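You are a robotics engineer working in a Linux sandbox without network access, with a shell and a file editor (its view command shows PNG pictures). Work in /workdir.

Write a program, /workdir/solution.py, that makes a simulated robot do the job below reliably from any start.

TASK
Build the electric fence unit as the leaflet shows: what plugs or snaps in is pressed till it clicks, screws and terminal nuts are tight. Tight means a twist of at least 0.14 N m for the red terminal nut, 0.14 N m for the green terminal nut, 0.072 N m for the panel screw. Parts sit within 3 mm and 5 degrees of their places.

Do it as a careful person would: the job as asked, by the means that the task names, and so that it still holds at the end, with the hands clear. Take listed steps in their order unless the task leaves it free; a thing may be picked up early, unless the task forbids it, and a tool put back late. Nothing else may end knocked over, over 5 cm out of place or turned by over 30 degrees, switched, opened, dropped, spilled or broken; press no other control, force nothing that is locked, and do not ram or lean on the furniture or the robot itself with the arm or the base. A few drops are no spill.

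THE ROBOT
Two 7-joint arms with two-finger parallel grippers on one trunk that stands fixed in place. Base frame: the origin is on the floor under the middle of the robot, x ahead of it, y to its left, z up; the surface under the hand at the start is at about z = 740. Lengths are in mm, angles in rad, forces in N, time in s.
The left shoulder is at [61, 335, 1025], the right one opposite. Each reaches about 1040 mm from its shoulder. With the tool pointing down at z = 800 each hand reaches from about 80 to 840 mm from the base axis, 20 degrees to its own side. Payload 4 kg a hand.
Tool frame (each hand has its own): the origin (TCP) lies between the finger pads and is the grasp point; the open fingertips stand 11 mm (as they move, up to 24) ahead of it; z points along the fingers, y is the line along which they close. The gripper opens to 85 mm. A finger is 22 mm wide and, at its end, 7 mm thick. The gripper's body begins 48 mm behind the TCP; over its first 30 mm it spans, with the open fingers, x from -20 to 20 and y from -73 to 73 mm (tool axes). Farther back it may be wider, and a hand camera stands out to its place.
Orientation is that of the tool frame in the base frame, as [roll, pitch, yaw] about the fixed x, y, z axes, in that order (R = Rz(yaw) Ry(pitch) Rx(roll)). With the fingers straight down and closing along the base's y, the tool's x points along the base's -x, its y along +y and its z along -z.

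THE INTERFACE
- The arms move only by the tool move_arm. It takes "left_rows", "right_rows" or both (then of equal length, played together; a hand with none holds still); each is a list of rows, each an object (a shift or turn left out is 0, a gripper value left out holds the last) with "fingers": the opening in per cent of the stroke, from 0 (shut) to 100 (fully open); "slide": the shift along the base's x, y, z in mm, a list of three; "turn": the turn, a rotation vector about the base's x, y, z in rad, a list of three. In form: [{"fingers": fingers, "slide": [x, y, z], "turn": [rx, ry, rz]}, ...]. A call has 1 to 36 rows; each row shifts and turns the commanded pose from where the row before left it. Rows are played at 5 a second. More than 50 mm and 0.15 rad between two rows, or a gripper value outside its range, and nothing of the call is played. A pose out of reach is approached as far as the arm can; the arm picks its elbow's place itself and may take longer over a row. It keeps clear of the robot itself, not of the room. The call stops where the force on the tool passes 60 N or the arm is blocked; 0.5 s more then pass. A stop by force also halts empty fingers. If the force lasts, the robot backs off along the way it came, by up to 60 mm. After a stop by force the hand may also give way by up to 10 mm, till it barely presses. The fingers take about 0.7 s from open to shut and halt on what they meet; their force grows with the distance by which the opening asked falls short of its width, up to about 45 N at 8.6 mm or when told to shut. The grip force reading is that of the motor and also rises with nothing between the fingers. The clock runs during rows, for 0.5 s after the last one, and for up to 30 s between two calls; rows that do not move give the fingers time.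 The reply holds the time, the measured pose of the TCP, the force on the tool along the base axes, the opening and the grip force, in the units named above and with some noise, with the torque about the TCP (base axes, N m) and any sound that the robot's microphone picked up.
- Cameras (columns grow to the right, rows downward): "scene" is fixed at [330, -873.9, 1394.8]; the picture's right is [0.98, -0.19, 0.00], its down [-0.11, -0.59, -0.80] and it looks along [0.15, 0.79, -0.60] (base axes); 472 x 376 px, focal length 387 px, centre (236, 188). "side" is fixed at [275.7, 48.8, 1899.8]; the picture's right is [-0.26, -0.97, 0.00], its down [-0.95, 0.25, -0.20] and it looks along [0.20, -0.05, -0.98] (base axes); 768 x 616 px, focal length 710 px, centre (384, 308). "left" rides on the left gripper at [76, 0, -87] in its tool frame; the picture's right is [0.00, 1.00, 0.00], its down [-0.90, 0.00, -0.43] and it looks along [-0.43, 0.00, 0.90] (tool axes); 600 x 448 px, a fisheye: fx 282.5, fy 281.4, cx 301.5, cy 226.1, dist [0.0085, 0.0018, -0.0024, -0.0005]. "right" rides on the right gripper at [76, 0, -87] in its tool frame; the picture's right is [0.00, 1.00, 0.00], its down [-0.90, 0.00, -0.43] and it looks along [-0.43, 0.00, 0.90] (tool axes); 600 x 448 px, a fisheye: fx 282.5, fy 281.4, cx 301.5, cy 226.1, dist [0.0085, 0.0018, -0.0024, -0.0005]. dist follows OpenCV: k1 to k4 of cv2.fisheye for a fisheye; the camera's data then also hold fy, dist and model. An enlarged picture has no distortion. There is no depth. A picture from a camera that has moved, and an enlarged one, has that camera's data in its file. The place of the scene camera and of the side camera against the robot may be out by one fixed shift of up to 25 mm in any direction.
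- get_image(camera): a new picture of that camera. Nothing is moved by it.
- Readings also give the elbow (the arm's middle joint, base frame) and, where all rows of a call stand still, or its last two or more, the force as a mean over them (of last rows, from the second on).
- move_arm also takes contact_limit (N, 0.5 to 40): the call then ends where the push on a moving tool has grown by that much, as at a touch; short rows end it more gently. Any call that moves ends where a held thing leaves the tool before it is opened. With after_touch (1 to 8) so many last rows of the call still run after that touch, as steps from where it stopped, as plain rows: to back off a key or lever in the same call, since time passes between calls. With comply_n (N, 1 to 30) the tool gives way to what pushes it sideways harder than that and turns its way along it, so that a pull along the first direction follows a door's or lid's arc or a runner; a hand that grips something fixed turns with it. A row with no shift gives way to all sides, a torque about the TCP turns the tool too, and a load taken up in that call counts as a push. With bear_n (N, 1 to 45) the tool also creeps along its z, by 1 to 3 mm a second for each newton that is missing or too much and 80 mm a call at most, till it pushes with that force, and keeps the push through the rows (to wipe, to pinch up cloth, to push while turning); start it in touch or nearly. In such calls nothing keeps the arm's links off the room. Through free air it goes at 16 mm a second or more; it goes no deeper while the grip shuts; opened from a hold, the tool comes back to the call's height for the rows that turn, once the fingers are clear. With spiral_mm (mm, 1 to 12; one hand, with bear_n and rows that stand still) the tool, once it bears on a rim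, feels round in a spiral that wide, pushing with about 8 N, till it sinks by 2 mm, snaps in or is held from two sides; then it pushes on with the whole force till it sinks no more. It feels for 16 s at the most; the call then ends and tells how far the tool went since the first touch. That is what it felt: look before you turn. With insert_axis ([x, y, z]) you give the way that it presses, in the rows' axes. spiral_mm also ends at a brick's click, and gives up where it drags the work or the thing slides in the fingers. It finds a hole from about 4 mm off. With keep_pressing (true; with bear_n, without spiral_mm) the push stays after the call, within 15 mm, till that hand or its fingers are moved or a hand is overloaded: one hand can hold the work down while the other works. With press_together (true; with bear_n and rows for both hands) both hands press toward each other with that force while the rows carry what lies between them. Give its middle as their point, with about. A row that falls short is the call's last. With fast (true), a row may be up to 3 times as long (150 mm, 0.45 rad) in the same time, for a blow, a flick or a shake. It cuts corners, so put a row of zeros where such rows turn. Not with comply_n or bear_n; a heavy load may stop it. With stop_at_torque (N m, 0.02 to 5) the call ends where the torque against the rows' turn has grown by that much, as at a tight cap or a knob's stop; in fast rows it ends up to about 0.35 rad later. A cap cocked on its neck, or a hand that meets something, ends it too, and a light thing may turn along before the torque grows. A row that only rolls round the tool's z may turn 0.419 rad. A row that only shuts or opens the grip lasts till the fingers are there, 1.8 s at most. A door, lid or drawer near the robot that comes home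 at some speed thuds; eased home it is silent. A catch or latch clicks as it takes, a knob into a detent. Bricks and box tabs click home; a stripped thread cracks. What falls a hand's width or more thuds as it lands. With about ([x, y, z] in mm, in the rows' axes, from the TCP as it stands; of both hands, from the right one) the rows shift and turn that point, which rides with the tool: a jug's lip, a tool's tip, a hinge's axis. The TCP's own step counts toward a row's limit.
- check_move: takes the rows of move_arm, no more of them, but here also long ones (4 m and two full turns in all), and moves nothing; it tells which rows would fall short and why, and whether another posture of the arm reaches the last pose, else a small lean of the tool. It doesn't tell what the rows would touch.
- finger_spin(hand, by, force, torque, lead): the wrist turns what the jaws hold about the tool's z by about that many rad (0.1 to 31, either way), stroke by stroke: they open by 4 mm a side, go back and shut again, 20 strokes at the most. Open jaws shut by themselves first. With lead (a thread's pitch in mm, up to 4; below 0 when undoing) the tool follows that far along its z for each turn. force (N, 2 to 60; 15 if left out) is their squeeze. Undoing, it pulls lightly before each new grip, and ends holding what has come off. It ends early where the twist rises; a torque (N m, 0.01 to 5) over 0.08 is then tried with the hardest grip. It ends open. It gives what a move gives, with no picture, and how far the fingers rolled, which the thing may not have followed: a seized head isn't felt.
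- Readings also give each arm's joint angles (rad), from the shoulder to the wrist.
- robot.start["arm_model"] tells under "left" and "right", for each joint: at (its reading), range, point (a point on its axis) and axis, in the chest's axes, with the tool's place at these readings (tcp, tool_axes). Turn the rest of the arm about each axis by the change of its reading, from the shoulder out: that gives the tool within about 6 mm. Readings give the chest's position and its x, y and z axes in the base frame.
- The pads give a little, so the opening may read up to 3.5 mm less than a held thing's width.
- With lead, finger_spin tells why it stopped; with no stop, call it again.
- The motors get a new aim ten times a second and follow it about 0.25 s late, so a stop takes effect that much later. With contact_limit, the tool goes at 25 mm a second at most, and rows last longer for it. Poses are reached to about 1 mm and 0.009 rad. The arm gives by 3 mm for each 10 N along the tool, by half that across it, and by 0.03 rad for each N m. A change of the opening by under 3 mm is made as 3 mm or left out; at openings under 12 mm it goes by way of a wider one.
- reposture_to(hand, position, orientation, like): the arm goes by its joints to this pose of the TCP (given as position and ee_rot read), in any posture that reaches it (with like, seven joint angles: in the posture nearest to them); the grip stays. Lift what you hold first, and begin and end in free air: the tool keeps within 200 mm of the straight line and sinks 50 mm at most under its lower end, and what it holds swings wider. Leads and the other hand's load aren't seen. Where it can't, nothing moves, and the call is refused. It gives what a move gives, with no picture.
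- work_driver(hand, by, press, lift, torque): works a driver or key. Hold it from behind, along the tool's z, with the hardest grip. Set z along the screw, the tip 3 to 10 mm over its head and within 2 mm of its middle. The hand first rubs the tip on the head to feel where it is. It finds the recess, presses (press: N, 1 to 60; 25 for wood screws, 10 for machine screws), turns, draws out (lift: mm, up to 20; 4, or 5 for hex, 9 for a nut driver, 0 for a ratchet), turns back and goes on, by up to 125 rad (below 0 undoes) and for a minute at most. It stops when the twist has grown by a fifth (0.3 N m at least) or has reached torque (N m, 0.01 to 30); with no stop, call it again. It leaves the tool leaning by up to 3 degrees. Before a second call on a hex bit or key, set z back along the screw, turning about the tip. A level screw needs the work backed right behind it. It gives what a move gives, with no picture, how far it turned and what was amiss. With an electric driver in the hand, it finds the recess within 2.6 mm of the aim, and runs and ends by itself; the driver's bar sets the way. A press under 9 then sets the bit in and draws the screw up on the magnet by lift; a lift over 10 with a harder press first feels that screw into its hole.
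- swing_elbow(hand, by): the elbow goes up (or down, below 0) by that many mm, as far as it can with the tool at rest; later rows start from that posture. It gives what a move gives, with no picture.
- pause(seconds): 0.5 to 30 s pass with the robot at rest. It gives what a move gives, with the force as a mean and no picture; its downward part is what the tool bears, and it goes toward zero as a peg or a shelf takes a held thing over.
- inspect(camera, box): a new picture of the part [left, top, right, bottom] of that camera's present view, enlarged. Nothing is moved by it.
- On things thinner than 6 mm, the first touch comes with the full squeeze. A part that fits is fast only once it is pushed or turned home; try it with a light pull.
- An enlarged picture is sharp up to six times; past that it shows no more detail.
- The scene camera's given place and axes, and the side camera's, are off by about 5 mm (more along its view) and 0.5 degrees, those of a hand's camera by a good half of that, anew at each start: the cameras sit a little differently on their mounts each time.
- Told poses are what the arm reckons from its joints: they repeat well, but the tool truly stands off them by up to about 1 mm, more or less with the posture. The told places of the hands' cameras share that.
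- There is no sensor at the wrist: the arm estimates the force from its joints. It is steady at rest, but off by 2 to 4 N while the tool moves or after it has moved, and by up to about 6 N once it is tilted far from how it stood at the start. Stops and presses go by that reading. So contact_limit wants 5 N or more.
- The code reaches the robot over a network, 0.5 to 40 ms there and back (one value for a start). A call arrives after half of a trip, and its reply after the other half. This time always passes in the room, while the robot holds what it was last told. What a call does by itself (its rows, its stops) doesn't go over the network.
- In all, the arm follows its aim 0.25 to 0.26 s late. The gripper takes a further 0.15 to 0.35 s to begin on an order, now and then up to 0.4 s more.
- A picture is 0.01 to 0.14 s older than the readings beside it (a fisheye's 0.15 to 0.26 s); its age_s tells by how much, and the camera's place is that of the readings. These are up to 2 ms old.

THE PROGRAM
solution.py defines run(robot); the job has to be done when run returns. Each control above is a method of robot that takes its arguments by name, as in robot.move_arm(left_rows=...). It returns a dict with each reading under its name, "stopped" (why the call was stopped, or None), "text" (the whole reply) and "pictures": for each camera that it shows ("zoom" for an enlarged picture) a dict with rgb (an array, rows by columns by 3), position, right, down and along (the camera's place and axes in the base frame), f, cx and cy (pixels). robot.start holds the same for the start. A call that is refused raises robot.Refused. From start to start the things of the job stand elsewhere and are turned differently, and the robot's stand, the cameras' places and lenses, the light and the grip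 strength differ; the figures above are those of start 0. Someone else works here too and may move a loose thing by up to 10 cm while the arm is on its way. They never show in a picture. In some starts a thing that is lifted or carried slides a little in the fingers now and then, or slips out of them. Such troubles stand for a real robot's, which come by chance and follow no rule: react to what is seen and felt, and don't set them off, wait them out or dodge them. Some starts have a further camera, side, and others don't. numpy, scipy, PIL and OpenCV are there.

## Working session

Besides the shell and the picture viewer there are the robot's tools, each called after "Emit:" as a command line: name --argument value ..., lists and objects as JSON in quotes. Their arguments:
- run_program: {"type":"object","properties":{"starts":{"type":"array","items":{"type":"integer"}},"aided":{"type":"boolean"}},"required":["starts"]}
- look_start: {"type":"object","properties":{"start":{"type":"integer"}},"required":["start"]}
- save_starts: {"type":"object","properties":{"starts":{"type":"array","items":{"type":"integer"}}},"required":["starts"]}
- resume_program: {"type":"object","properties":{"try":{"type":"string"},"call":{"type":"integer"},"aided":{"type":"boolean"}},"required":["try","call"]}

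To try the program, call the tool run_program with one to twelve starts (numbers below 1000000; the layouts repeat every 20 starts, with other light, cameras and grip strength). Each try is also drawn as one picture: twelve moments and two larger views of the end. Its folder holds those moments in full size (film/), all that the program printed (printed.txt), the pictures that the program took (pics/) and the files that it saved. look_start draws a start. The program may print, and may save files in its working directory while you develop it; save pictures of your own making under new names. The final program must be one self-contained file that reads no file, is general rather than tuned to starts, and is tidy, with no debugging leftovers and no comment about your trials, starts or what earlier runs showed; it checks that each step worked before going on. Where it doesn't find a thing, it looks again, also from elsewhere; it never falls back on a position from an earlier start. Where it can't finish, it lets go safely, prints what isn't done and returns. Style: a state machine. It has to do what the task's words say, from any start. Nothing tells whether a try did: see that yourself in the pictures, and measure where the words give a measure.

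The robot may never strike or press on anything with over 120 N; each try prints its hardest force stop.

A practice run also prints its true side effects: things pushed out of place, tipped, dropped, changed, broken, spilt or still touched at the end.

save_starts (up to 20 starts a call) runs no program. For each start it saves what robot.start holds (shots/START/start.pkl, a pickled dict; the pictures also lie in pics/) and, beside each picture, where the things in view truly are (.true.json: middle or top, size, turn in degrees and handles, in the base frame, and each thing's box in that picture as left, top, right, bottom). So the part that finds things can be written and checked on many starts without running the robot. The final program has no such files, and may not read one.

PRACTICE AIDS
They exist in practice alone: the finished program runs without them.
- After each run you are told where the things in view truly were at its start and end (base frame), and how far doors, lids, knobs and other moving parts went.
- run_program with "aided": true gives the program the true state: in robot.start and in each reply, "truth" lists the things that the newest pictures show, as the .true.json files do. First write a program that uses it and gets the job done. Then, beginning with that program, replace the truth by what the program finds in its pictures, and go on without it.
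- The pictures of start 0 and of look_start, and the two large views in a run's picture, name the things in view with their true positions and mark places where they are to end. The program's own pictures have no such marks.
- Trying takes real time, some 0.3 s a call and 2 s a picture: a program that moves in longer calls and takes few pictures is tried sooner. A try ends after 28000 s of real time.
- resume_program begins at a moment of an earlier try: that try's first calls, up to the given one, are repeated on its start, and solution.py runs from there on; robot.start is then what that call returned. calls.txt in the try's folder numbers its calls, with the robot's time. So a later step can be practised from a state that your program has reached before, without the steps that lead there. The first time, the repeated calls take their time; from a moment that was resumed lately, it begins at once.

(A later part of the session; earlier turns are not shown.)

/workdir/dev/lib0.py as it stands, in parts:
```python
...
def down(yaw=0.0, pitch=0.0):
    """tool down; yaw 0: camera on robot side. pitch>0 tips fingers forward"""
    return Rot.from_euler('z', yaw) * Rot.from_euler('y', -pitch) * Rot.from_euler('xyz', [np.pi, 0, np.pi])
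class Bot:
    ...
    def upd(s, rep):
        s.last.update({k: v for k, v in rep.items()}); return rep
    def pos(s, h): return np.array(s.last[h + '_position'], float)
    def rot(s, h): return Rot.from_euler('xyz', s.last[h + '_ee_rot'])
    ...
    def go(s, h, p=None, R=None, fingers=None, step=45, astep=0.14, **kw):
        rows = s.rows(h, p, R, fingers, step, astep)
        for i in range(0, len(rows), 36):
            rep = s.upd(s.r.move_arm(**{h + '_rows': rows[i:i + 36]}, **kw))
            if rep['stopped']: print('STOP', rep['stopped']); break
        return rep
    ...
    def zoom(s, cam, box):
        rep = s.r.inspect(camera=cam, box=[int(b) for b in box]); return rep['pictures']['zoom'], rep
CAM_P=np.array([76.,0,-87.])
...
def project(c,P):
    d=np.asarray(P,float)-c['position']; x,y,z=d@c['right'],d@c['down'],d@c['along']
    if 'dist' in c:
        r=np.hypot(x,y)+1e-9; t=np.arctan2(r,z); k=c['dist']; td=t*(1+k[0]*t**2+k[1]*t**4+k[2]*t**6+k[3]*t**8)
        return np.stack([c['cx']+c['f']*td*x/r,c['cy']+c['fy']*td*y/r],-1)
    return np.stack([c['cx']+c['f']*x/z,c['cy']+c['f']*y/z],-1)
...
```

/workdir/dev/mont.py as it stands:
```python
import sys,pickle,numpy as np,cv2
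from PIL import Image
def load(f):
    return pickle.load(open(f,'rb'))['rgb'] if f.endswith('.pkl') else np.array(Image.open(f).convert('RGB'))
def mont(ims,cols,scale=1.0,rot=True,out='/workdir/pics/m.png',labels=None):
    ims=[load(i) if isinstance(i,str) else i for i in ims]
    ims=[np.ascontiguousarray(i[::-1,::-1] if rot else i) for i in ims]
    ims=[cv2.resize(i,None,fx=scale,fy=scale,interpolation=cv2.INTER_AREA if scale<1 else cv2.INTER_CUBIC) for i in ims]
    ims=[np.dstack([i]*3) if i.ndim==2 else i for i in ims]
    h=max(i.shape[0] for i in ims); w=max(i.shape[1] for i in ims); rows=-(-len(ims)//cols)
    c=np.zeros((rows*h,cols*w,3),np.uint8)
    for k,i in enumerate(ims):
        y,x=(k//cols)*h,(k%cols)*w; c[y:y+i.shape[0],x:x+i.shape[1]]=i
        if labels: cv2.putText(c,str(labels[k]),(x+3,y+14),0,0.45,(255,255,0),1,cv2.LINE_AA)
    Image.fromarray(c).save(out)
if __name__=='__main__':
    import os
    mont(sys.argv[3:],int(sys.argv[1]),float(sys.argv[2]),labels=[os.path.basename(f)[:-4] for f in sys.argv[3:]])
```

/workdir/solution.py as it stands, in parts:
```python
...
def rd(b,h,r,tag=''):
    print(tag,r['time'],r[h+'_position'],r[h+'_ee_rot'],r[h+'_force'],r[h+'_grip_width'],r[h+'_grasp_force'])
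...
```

```bash
cd /workdir; cat dev/lib0.py > solution.py; cat >> solution.py <<'E'
def run(robot):
    b=Bot(robot)
    b.go('left',[450,400,1050])
    h='right'
    r=b.go(h,[550,-100,1000],down())
    for ax in range(3):
        out=[]
        for sg in [1]*14+[-1]*14:
            d=[0,0,0]; d[ax]=0.2*sg
            r=b.upd(robot.move_arm(right_rows=[dict(slide=d)])); out.append(r['right_position'][ax])
        print('ax',ax,out)
    out=[]
    for k in range(10):
        b.upd(robot.move_arm(right_rows=[dict(slide=[0.2,0.2,10]),{}]))
        r=b.upd(robot.move_arm(right_rows=[dict(slide=[0,0,-5])]*2+[{}])); out.append(r['right_position'])
    print('updown',out)
    out=[]
    for sg in [1]*12+[-1]*12:
        r=b.upd(robot.move_arm(right_rows=[dict(turn=[0,0,0.002*sg])])); out.append(r['right_ee_rot'][2])
    print('yaw',out)
    r=b.go(h,[850,-100,1000],down()); print(r['text'][-420:]); print(r['stopped'])
    r=b.upd(robot.move_arm(right_rows=[dict(slide=[-20,0,0])])); print(r['right_position'])
    c=robot.start['pictures']['scene']
    P=c['position']+620*c['along']
    x=-c['along']; z=c['down']; R0=Rot.from_matrix(np.stack([x,np.cross(z,x),z],1))
    b.go(h,[450,-350,1050],down(-1.57))
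    b.go(h,P,R0*Rot.from_euler('z',np.pi))
    def shot(name):
        r=b.upd(robot.move_arm(right_rows=[{},{},{}]))
        uv=project(c,b.pos(h)-b.rot(h).apply([0,0,70]))
        p,_=b.zoom('scene',[uv[0]-95,uv[1]-76,uv[0]+95,uv[1]+76])
        pickle.dump(dict(pic=p,rd={a:v for a,v in r.items() if a not in('pictures','truth')}),open(name+'.pk','wb'))
        print(name,r['right_position'],r['right_ee_rot'],r['right_grip_width'])
    for f in (100,60,35,12,0):
        b.upd(robot.move_arm(right_rows=[dict(fingers=f)])); shot(f'g{f:03d}')
        p,_=b.zoom('right',[130,200,470,448]); pickle.dump(dict(pic=p,rd={a:v for a,v in b.last.items() if a not in('pictures','truth')}),open(f'own{f:03d}.pk','wb'))
    b.go(h,P,b.rot(h)*Rot.from_euler('z',-np.pi/2)); shot('gside')
    out=[]
    for f in (10,8,6,12,14,16,18,20,22,30,28,26,50):
        r=b.upd(robot.move_arm(right_rows=[dict(fingers=f)])); out.append((f,r['right_grip_width'],r['time']))
    print(out)
E
```

```text
(no output)
```

Emit:
run_program --starts '[0]'

```text
start 0: the program ran to its end; ended at 143 s after 170 calls; force stops 0; side effects: none; picture: runs/008_start0/film.png
truly, at the start (base frame, mm): battery pack middle [439.0, 191.0, 767.0], turned 95.0 degrees; pulse capacitor middle [723.0, 9.0, 764.0], turned 47.0 degrees; pulse transformer middle [665.0, -491.0, 766.0], turned -16.0 degrees; round siren middle [413.0, -490.0, 758.0], turned -80.0 degrees; control board middle [418.0, 337.0, 756.0], turned 69.0 degrees; fence unit panel middle [648.0, 346.0, 766.0], turned -47.0 degrees; plug-in relay middle [474.0, -225.0, 754.0], turned -34.0 degrees; red fuse middle [415.0, -275.0, 759.0], turned -90.0 degrees; yellow fuse middle [415.0, -315.0, 759.0], turned -90.0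 degrees; panel screw middle [594.0, -470.0, 748.0], turned -163.0 degrees; rocker switch middle [619.0, -423.0, 752.0], turned 12.0 degrees; rocker switch middle [606.0, -368.0, 752.0], turned -163.0 degrees; rocker switch middle [462.0, -178.0, 752.0], turned -90.0 degrees; rocker switch middle [463.0, -418.0, 752.0], turned 128.0 degrees; voltage display middle [365.0, -282.0, 750.0], turned 102.0 degrees; pulse lamp middle [573.0, -222.0, 752.0], turned 73.0 degrees
truly, at the end (base frame, mm): battery pack middle [439.0, 191.0, 767.0], turned 95.0 degrees; pulse capacitor middle [723.0, 9.0, 764.0], turned 47.0 degrees; pulse transformer middle [665.0, -491.0, 766.0], turned -16.0 degrees; round siren middle [413.0, -490.0, 758.0], turned -80.0 degrees; control board middle [418.0, 337.0, 756.0], turned 69.0 degrees; fence unit panel middle [648.0, 346.0, 766.0], turned -47.0 degrees; plug-in relay middle [474.0, -225.0, 754.0], turned -34.0 degrees; red fuse middle [415.0, -275.0, 759.0], turned -90.0 degrees; yellow fuse middle [415.0, -315.0, 759.0], turned -90.0 degrees; panel screw middle [594.0, -470.0, 748.0], turned -163.0 degrees; panel screw middle [513.0, -205.0, 748.0], turned 155.0 degrees; rocker switch middle [619.0, -423.0, 752.0], turned 12.0 degrees; rocker switch middle [606.0, -368.0, 752.0], turned -163.0 degrees; rocker switch middle [462.0, -178.0, 752.0], turned -90.0 degrees; rocker switch middle [463.0, -418.0, 752.0], turned 128.0 degrees; voltage display middle [365.0, -282.0, 750.0], turned 102.0 degrees
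ax 0 [549.8, 549.8, 550.8, 550.7, 550.7, 550.7, 550.8, 550.7, 551.7, 551.7, 551.7, 551.7, 551.9, 553.0, 553.0, 552.0, 552.0, 552.0, 552.0, 552.0, 550.9, 550.9, 550.9, 550.9, 550.9, 549.8, 549.9, 549.8]
ax 1 [-100.2, -100.2, -99.5, -99.5, -99.6, -99.6, -99.6, -98.1, -98.2, -98.2, -98.2, -97.0, -97.1, -97.1, -97.1, -97.1, -98.1, -98.0, -98.0, -98.0, -98.0, -99.5, -99.4, -99.4, -99.4, -99.4, -99.4, -100.5]
ax 2 [1000.1, 1000.0, 1001.3, 1001.4, 1001.3, 1001.3, 1001.3, 1002.2, 1002.3, 1002.2, 1002.2, 1002.2, 1003.4, 1003.5, 1003.4, 1003.4, 1002.1, 1002.0, 1002.1, 1002.1, 1002.1, 1001.2, 1001.1, 1001.2, 1001.2, 1001.2, 1000.3, 1000.3]
updown [[550.3, -99.6, 1000.4], [550.0, -99.4, 1000.1], [550.4, -99.2, 1000.3], [550.8, -99.2, 1000.0], [551.2, -98.9, 999.7], [550.9, -98.8, 1000.2], [551.8, -98.3, 1000.1], [551.1, -98.1, 1000.4], [551.8, -98.0, 1000.2], [551.7, -98.1, 1000.5]]
yaw [3.142, 3.142, 3.142, -3.133, -3.133, -3.133, -3.133, -3.124, -3.124, -3.124, -3.124, -3.124, -3.124, -3.124, -3.124, -3.124, -3.124, -3.133, -3.133, -3.133, -3.133, -3.133, 3.142, 3.142]
.0
right_joint angles: [0.344, 1.183, -0.901, 0.019, 0.894, 1.943, 2.782]
right_elbow: [427.9, -206.9, 1188.2]
right hand out of reach, approached as far as the arm can: row 4 (row 4: joint 4 at its end (1 is at the shoulder); short by 23.0 mm and 0.0 rad)
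right joints allow a turn about the tool's z of: [5.76, -0.175]
chest position: [-0.1, 0.1, 1024.8]
chest axes: [[1.0, 0.0, 0.0], [0.0, 1.0, 0.0], [0.0, 0.0, 1.0]]
None
[679.5, -99.3, 999.3]
g100 [424.7, -387.5, 1022.3] [-3.138, 0.641, 1.38] 85.2
g060 [424.7, -387.5, 1022.3] [-3.138, 0.641, 1.38] 51.2
g035 [424.7, -387.5, 1022.3] [-3.138, 0.641, 1.38] 30.4
g012 [424.7, -387.5, 1022.3] [-3.138, 0.641, 1.38] 10.4
g000 [424.7, -387.5, 1022.3] [-3.138, 0.641, 1.38] 0.0
gside [425.4, -387.3, 1022.1] [-2.503, -0.004, 2.95] 0.0
[(10, 8.0, 129.7), (8, 8.0, 130.5), (6, 4.4, 131.8), (12, 10.4, 132.9), (14, 10.4, 133.7), (16, 13.2, 134.9), (18, 16.4, 136.1), (20, 16.4, 136.9), (22, 19.2, 138.1), (30, 25.2, 139.2), (28, 25.2, 140.0), (26, 22.4, 141.2), (50, 42.4, 142.5)]
```

```bash
cd /workdir; cat runs/008_start0/printed.txt | cut -c1-900; python3 - <<'E'
import pickle,sys,numpy as np,cv2
sys.path.insert(0,'dev')
from lib0 import *
from mont import mont
ims=[]
for n in ['g100','g060','g035','g012','g000','gside']:
    d=pickle.load(open(f'runs/008_start0/{n}.pk','rb')); p=d['pic']; R=Rot.from_euler('xyz',d['rd']['right_ee_rot']); t=np.array(d['rd']['right_position'])
    a,z=np.meshgrid(np.arange(-130,130,0.45),np.arange(-200,40,0.45))
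    L=np.stack([0*a,a,z],-1) if n!='gside' else np.stack([a,0*a,z],-1)
    uv=project(p,R.apply(L.reshape(-1,3)).reshape(L.shape)+t).astype(np.float32)
    im=cv2.remap(p['rgb'],uv[...,0]-.5,uv[...,1]-.5,cv2.INTER_CUBIC)
    im=(255*(im/255.)**0.6).astype(np.uint8)
    for v in range(-120,130,20):
        x=int((v+130)/0.45); im[::4,x]=(255,0,0); cv2.putText(im,str(v),(x-10,525),0,0.35,(255,255,0))
    for v in range(-200,40,20):
        y=int((v+200)/0.45); im[y,::4]=(255,0,0); cv2.putText(im,str(v),(0,y),0,0.35,(255,255,0))
    ims.append(im)
mont(ims,3,1,False)
E
```

```text
ax 0 [549.8, 549.8, 550.8, 550.7, 550.7, 550.7, 550.8, 550.7, 551.7, 551.7, 551.7, 551.7, 551.9, 553.0, 553.0, 552.0, 552.0, 552.0, 552.0, 552.0, 550.9, 550.9, 550.9, 550.9, 550.9, 549.8, 549.9, 549.8]
ax 1 [-100.2, -100.2, -99.5, -99.5, -99.6, -99.6, -99.6, -98.1, -98.2, -98.2, -98.2, -97.0, -97.1, -97.1, -97.1, -97.1, -98.1, -98.0, -98.0, -98.0, -98.0, -99.5, -99.4, -99.4, -99.4, -99.4, -99.4, -100.5]
ax 2 [1000.1, 1000.0, 1001.3, 1001.4, 1001.3, 1001.3, 1001.3, 1002.2, 1002.3, 1002.2, 1002.2, 1002.2, 1003.4, 1003.5, 1003.4, 1003.4, 1002.1, 1002.0, 1002.1, 1002.1, 1002.1, 1001.2, 1001.1, 1001.2, 1001.2, 1001.2, 1000.3, 1000.3]
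updown [[550.3, -99.6, 1000.4], [550.0, -99.4, 1000.1], [550.4, -99.2, 1000.3], [550.8, -99.2, 1000.0], [551.2, -98.9, 999.7], [550.9, -98.8, 1000.2], [551.8, -98.3, 1000.1], [551.1, -98.1, 1000.4], [551.8, -98.0, 1000.2], [551.7, -98.1, 1000.5]]
yaw [3.142, 3.142, 3.142, -3.133, -3.133, -3.133, -3.133, -3.124, -3.124, -3.124, -3.124, -3.124, -3.124, -3.124, -3.124, -3.124, -3.124, -3.133, -3.133, -3.133, -3.133, -3.133, 3.142, 3.142]
.0
right_joint angles: [0.344, 1.183, -0.901, 0.019, 0.894, 1.943, 2.782]
right_elbow: [427.9, -206.9, 1188.2]
right hand out of reach, approached as far as the arm can: row 4 (row 4: joint 4 at its end (1 is at the shoulder); short by 23.0 mm and 0.0 rad)
right joints allow a turn about the tool's z of: [5.76, -0.175]
chest position: [-0.1, 0.1, 1024.8]
chest axes: [[1.0, 0.0, 0.0], [0.0, 1.0, 0.0], [0.0, 0.0, 1.0]]
None
[679.5, -99.3, 999.3]
g100 [424.7, -387.5, 1022.3] [-3.138, 0.641, 1.38] 85.2
g060 [424.7, -387.5, 1022.3] [-3.138, 0.641, 1.38] 51.2
g035 [424.7, -387.5, 1022.3] [-3.138, 0.641, 1.38] 30.4
g012 [424.7, -387.5, 1022.3] [-3.138, 0.641, 1.38] 10.4
g000 [424.7, -387.5, 1022.3] [-3.138, 0.641, 1.38] 0.0
gside [425.4, -387.3, 1022.1] [-2.503, -0.004, 2.95] 0.0
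[(10, 8.0, 129.7), (8, 8.0, 130.5), (6, 4.4, 131.8), (12, 10.4, 132.9), (14, 10.4, 133.7), (16, 13.2, 134.9), (18, 16.4, 136.1), (20, 16.4, 136.9), (22, 19.2, 138.1), (30, 25.2, 139.2), (28, 25.2, 140.0), (26, 22.4, 141.2), (50, 42.4, 142.5)]
```

View /workdir/pics/m.png

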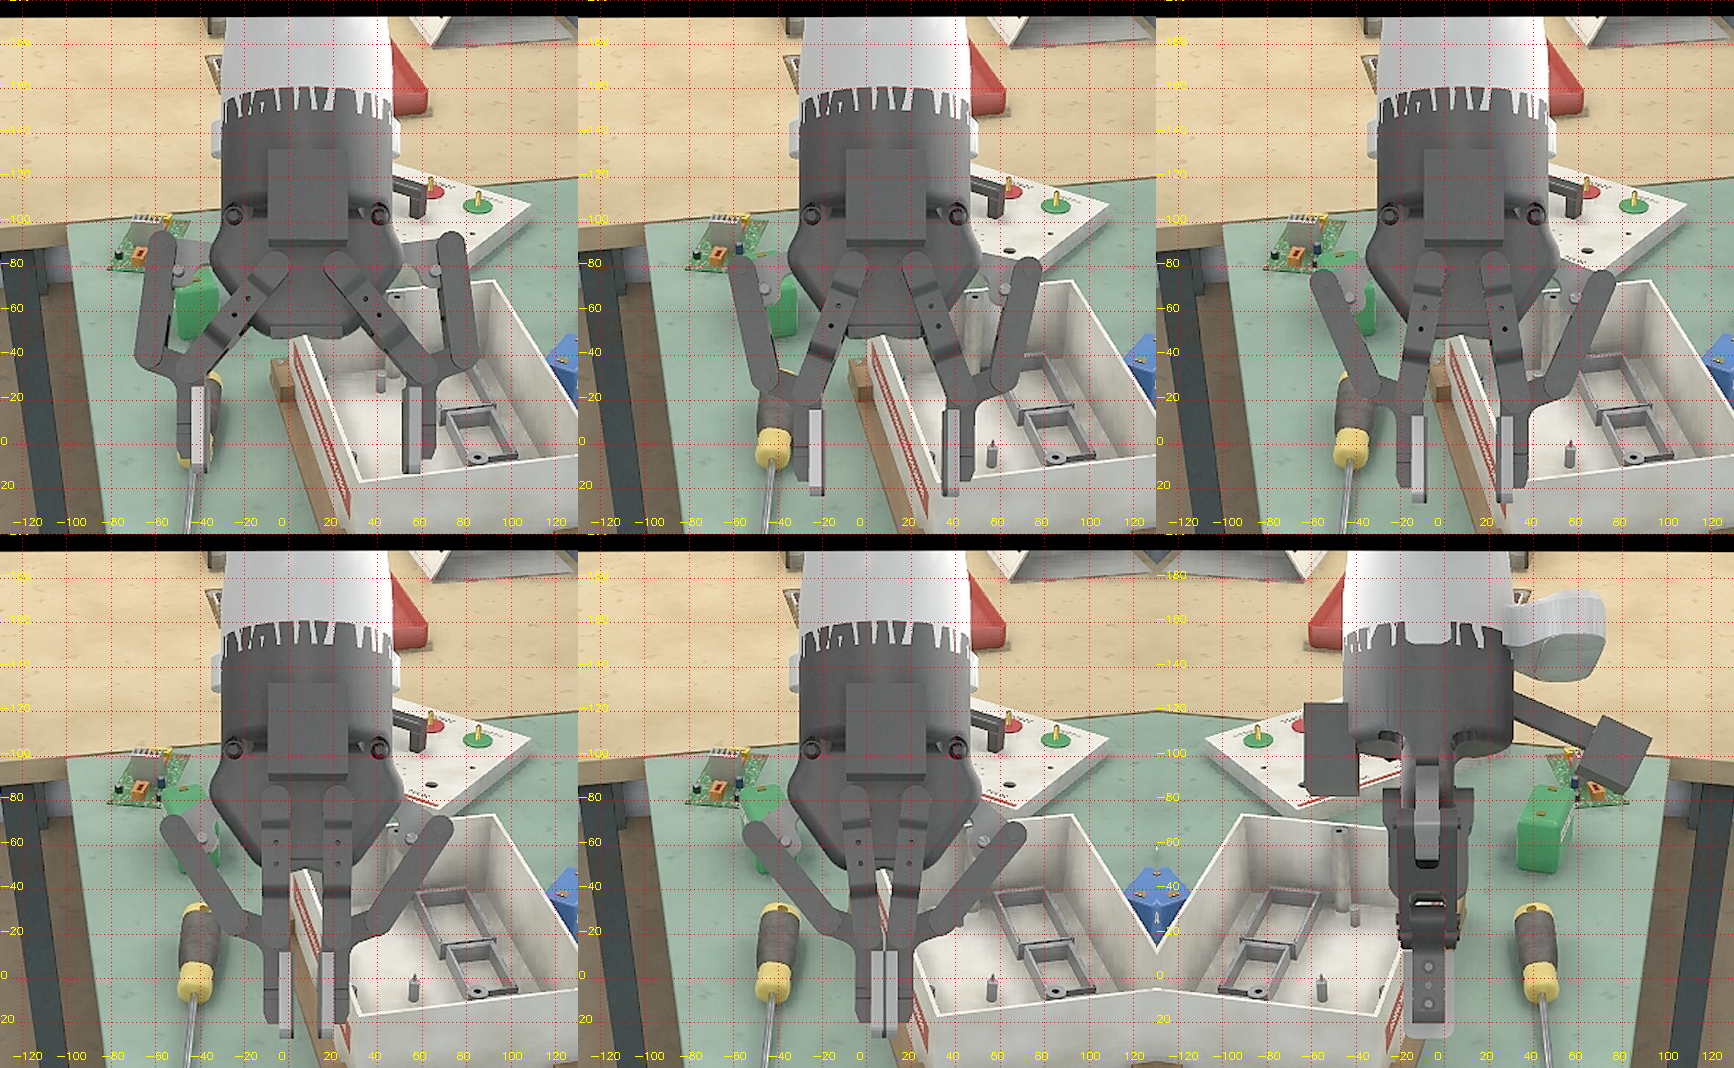

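```bash
cd /workdir
python3 - <<'E'
import pickle,sys,numpy as np,cv2
sys.path.insert(0,'dev')
from lib0 import *
from mont import mont
ims=[]
for s in range(20):
    d=pickle.load(open(f'shots/{s}/start.pkl','rb'))
    o=[]
    for h in ('left','right'):
        p=d['pictures'][h]; R=Rot.from_euler('xyz',d[h+'_ee_rot'])
        o.append(f"{R.inv().apply(p['position']-np.array(d[h+'_position']))} {R.inv().apply(p['along']).round(3).tolist()} f{p['f']} {p['cx']},{p['cy']} {p['rgb'].shape[:2]}")
        if s<10:
            a=np.arcsin(0.4305)
            c=dict(p,position=CAM_P,right=np.array([0,1.,0]),down=np.array([-np.cos(a),0,-np.sin(a)]),along=np.array([-np.sin(a),0,np.cos(a)]))
            y,z=np.meshgrid(np.arange(25,60,0.2),np.arange(-15,30,0.2))
            uv=project(c,np.stack([0*y+11,y,z],-1)).astype(np.float32)
            im=cv2.remap(p['rgb'],uv[...,0]-.5,uv[...,1]-.5,cv2.INTER_CUBIC); im=(255*(im/255.)**0.6).astype(np.uint8)
            im[::3,int(17.5/.2)]=(255,0,0); im[int(26/.2),::3]=(255,0,0); ims.append(im)
    if s<8: print(s,*o,sep='\n   ')
mont(ims,10,1,False)
E
```

```text
0
   [ 77.3   -0.93 -87.1 ] [-0.431, 0.001, 0.903] f282.5 301.5,226.1 (448, 600)
   [ 76.72  -0.33 -87.85] [-0.429, 0.001, 0.903] f282.5 301.5,226.1 (448, 600)
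1
   [ 75.6    1.07 -87.1 ] [-0.431, -0.0, 0.902] f282.5 301.5,226.1 (448, 600)
   [ 76.2    0.87 -88.2 ] [-0.431, -0.002, 0.902] f282.5 301.5,226.1 (448, 600)
2
   [ 76.     1.07 -87.3 ] [-0.43, -0.0, 0.903] f282.5 301.5,226.1 (448, 600)
   [ 76.57   0.41 -88.17] [-0.43, -0.001, 0.903] f282.5 301.5,226.1 (448, 600)
3
   [ 77.8   -0.98 -87.4 ] [-0.431, 0.0, 0.902] f282.5 301.5,226.1 (448, 600)
   [ 77.01  -0.43 -88.08] [-0.432, -0.001, 0.902] f282.5 301.5,226.1 (448, 600)
4
   [ 75.33  -0.19 -87.05] [-0.429, 0.001, 0.903] f282.5 301.5,226.1 (448, 600)
   [ 75.6   -0.09 -88.2 ] [-0.429, 0.002, 0.903] f282.5 301.5,226.1 (448, 600)
5
   [ 76.1    0.99 -87.  ] [-0.429, 0.002, 0.903] f282.5 301.5,226.1 (448, 600)
   [ 76.2    0.48 -87.6 ] [-0.43, 0.001, 0.903] f282.5 301.5,226.1 (448, 600)
6
   [ 76.03   0.87 -86.95] [-0.431, 0.0, 0.902] f282.5 301.5,226.1 (448, 600)
   [ 76.32   0.07 -87.75] [-0.431, 0.002, 0.902] f282.5 301.5,226.1 (448, 600)
7
   [ 77.3   -0.63 -87.2 ] [-0.431, -0.0, 0.902] f282.5 301.5,226.1 (448, 600)
   [ 76.6   -0.03 -88.1 ] [-0.431, -0.0, 0.903] f282.5 301.5,226.1 (448, 600)
```

View /workdir/pics/m.png

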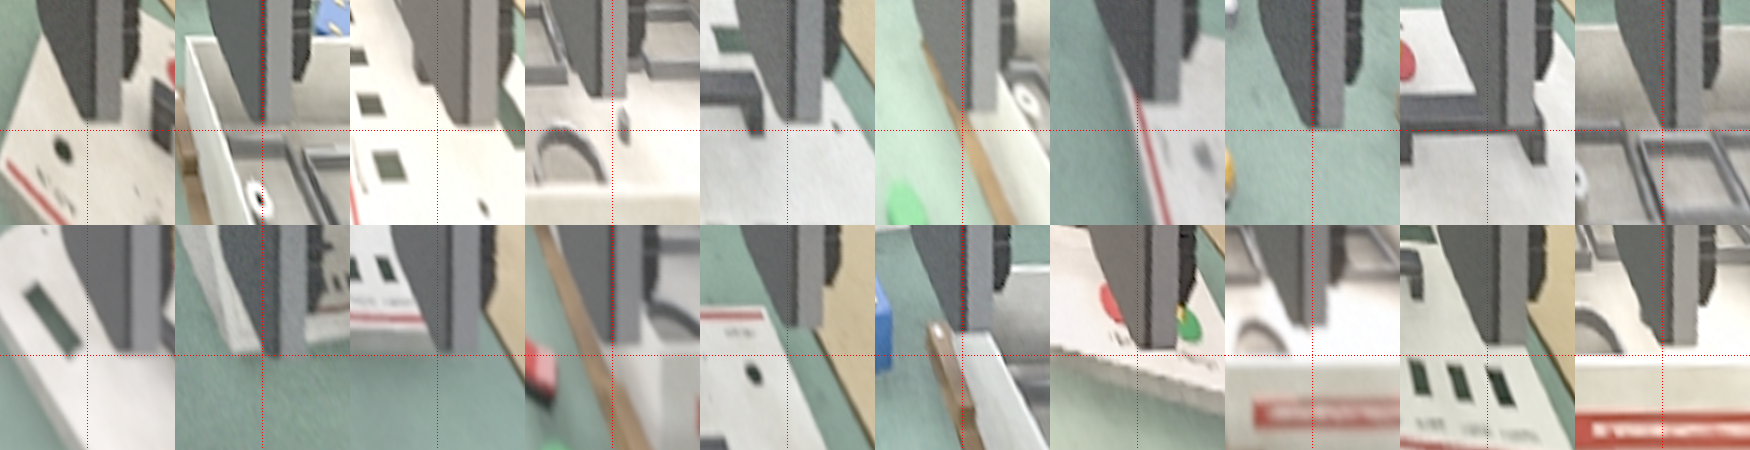

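```bash
cd /workdir; python3 - <<'E'
import pickle,sys,numpy as np,cv2,glob
sys.path.insert(0,'dev')
from lib0 import *
for f in sorted(glob.glob('runs/007_start0/c*.pk')):
    d=pickle.load(open(f,'rb')); h='left' if '/cl' in f else 'right'; p=d['pic']; rd=d['rd']
    Rc=np.stack([p['right'],p['down'],p['along']],1); a=0.445
    M=np.array([[0,1,0],[-np.cos(a),0,-np.sin(a)],[-np.sin(a),0,np.cos(a)]]).T
    Rt=Rc@M.T
    R=Rot.from_euler('xyz',rd[h+'_ee_rot'])
    off=p['position']-np.array(rd[h+'_position'])
    print(f[-7:],Rt.T@off,'world',off-Rt@np.array([76.3,0,-87.4]),(R.inv()*Rot.from_matrix(Rt)).as_rotvec()*1000,p['f'],p['cx'],p['cy'],p['rgb'].shape[:2])
E
```

```text
cl10.pk [ 76.96  -0.83 -87.  ] world [-0.6  -0.84 -0.48] [-0.38  0.61 -0.42] 469.0 302.4 455.7 (600, 600)
cl11.pk [ 77.24  -0.86 -86.97] world [-0.98 -0.85 -0.35] [-0.54  1.18  0.41] 408.7 299.8 440.1 (600, 600)
cl12.pk [ 76.6   -0.84 -87.43] world [-0.27 -0.83 -0.11] [-0.37 -0.07 -1.16] 470.6 299.8 452.2 (600, 600)
cl13.pk [ 77.16   0.73 -86.88] world [-0.74 -0.95 -0.33] [ 1.05 -0.31 -0.99] 425.3 303.6 448.7 (600, 600)
cl14.pk [ 77.06   0.82 -86.91] world [-0.83 -0.66 -0.62] [-1.15 -0.46 -0.73] 447.4 301.2 441.7 (600, 600)
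cl15.pk [ 75.75   0.9  -86.93] world [-0.51 -0.9  -0.53] [ 0.51 -0.67 -0.98] 423.5 297.3 447.2 (600, 600)
cl16.pk [ 75.44   0.72 -86.94] world [-0.93 -0.72 -0.36] [-0.37  0.11 -1.28] 450.3 298.6 446.4 (600, 600)
cl17.pk [ 75.52  -0.44 -86.81] world [-0.69 -0.66 -0.51] [0.41 0.22 0.28] 467.9 302.4 457.8 (600, 600)
cl18.pk [ 76.22   1.18 -86.98] world [-0.88 -0.79 -0.39] [-0.39 -1.64 -0.51] 467.9 304.9 458.0 (600, 600)
cl19.pk [ 77.17   0.33 -87.29] world [-0.83 -0.37 -0.21] [-1.09  0.15 -0.46] 467.0 299.8 458.5 (600, 600)
cr00.pk [ 76.21  -0.36 -87.59] world [ 0.07 -0.37  0.2 ] [-0.77  0.93 -0.7 ] 471.0 303.7 456.3 (600, 600)
cr01.pk [ 76.75  -0.29 -87.5 ] world [-0.44 -0.3   0.18] [ 0.26  0.51 -1.4 ] 382.9 301.0 437.3 (600, 600)
cr02.pk [ 76.18  -0.31 -87.61] world [ 0.01 -0.31  0.24] [ 0.75  1.79 -0.44] 471.0 301.1 456.0 (600, 600)
cr03.pk [ 76.11  -0.3  -87.77] world [-0.29 -0.27  0.33] [0.04 0.52 0.22] 424.3 299.8 445.7 (600, 600)
cr04.pk [ 75.3   -0.34 -87.51] world [-0.33 -0.91  0.43] [ 0.66  1.12 -1.08] 467.0 303.7 454.3 (600, 600)
cr05.pk [ 75.85   0.17 -87.74] world [-0.48 -0.19  0.29] [ 0.28 -0.04 -0.13] 425.3 303.6 448.7 (600, 600)
cr06.pk [ 75.66   0.28 -87.48] world [-0.61 -0.28  0.21] [ 0.32  0.05 -0.99] 463.0 301.1 452.1 (600, 600)
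cr07.pk [ 76.58   0.64 -88.  ] world [-0.5  -0.52  0.56] [-0.1   0.48 -1.47] 466.0 301.1 457.1 (600, 600)
cr08.pk [ 75.89   0.14 -87.66] world [-0.18 -0.36  0.3 ] [ 1.32 -0.71 -1.36] 471.0 298.5 456.0 (600, 600)
cr09.pk [ 76.2   -0.65 -87.88] world [-0.42 -0.5   0.48] [ 0.79  0.97 -1.4 ] 467.9 302.4 456.8 (600, 600)
```

```bash
cd /workdir; cat > dev/tri.py <<'E'
import pickle,numpy as np
np.set_printoptions(precision=1,suppress=True)
def ray(p,uv,rot=True):
    H,W=p['rgb'].shape[:2]; u,v=(W-uv[0],H-uv[1]) if rot else uv
    d=p['right']*(u-p['cx'])/p['f']+p['down']*(v-p['cy'])/p['f']+p['along']; return p['position'],d/np.linalg.norm(d)
def tri(*obs):
    A=np.zeros((3,3));b=np.zeros(3)
    for p,uv in obs:
        o,d=ray(p,uv); M=np.eye(3)-np.outer(d,d); A+=M;b+=M@o
    return np.linalg.solve(A,b)
def onz(p,uv,z):
    o,d=ray(p,uv); return o+d*(z-o[2])/d[2]
E
python3 - <<'E'
import sys; sys.path.insert(0,'dev')
from tri import *
L=lambda n:pickle.load(open(f'runs/006_start0/{n}.pkl','rb'))
h=[L(f'h{i}') for i in range(6)]
for a,b in [((145,113),(165,114)),((490,111),(468,114)),((558,433),(572,326)),((89,433),(82,327))]: print('rim',tri((h[0],a),(h[5],b)))
print('post',tri((h[0],(141,248)),(h[5],(152,196)),(h[1],(94,454)),(h[3],(150,64))),tri((h[0],(498,246)),(h[5],(489,194)),(h[4],(533,59))))
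print('frameA',tri((h[0],(175,222)),(h[5],(178,228)),(h[1],(183,372))),tri((h[0],(279,221)),(h[1],(466,372)),(h[3],(423,47))),tri((h[0],(278,161)),(h[1],(464,200))))
print('frameB',tri((h[0],(283,216)),(h[1],(478,356)),(h[2],(27,354))),tri((h[0],(362,215)),(h[2],(246,353)),(h[4],(259,38))),tri((h[0],(360,165)),(h[2],(249,208))))
print('frameC',tri((h[0],(371,226)),(h[2],(273,382)),(h[4],(280,57))),tri((h[0],(451,225)),(h[2],(481,380)),(h[4],(455,57))),tri((h[0],(437,156)),(h[2],(461,181))))
print('standoff',tri((h[1],(247,513)),(h[3],(249,158)),(h[0],(197,273))),tri((h[4],(181,331)),(h[0],(343,354))))
print('pin',tri((h[2],(163,528)),(h[4],(191,151)),(h[3],(583,155))),tri((h[3],(246,336)),(h[0],(188,358))))
print('ring',tri((h[0],(416,313)),(h[4],(362,244))))
print('floor corner',tri((h[0],(146,382)),(h[3],(142,403))),tri((h[0],(488,381)),(h[4],(529,399))))
print('fixture',[onz(h[5],uv,z) for uv,z in [((91,422),740),((557,421),740),((111,387),762),((165,408),762),((485,408),762)]])
q=[L('q2t'),L('q2o')]
for n,a,b in [('c1',(96,278),(79,278)),('c2',(331,70),(328,144)),('c3',(493,218),(497,236)),('c4',(251,528),(228,533)),('hole',(184,368),(160,356)),('stud',(286,168),(284,188)),('handle',(240,304),(233,263)),('shaft',(394,256),(397,258))]: print(n,tri((q[0],a),(q[1],b)))
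E
```

```text
rim [673.4  66.9 824.5]
rim [ 675.  -172.6  822.1]
rim [ 505.2 -170.8  823.6]
rim [505.5  66.3 824.2]
post [589.2  55.9 823.1] [ 590.  -159.1  823.3]
frameA [606.7  52.9 768.8] [607.5 -22.6 761.6] [651.3 -22.  769. ]
frameB [610.7 -26.2 768.7] [611.1 -86.4 764.4] [648.  -86.6 769.6]
frameC [604.1 -93.4 764.2] [ 604.4 -151.1  767. ] [ 656.6 -151.7  759.5]
standoff [573.   35.3 760.2] [526.5 -67.5 767.8]
pin [573.3 -66.8 770.2] [524.6  34.4 766.2]
ring [ 548.8 -119.1  764. ]
floor corner [506.1  66.5 744.2] [ 507.2 -168.7  743.7]
fixture [array([491.6,  81.4, 740. ]), array([ 491. , -187.8,  740. ]), array([501.9,  67.3, 762. ]), array([491.4,  34.3, 762. ]), array([ 490.6, -140.2,  762. ])]
c1 [627.4 493.6 761.8]
c2 [794.2 316.2 762.5]
c3 [667.6 195.5 761.1]
c4 [500.  374.2 760.8]
hole [574.6 423.4 760.5]
stud [702.6 356.7 779.1]
handle [614.5 384.7 791. ]
shaft [641.5 276.6 766.1]
```

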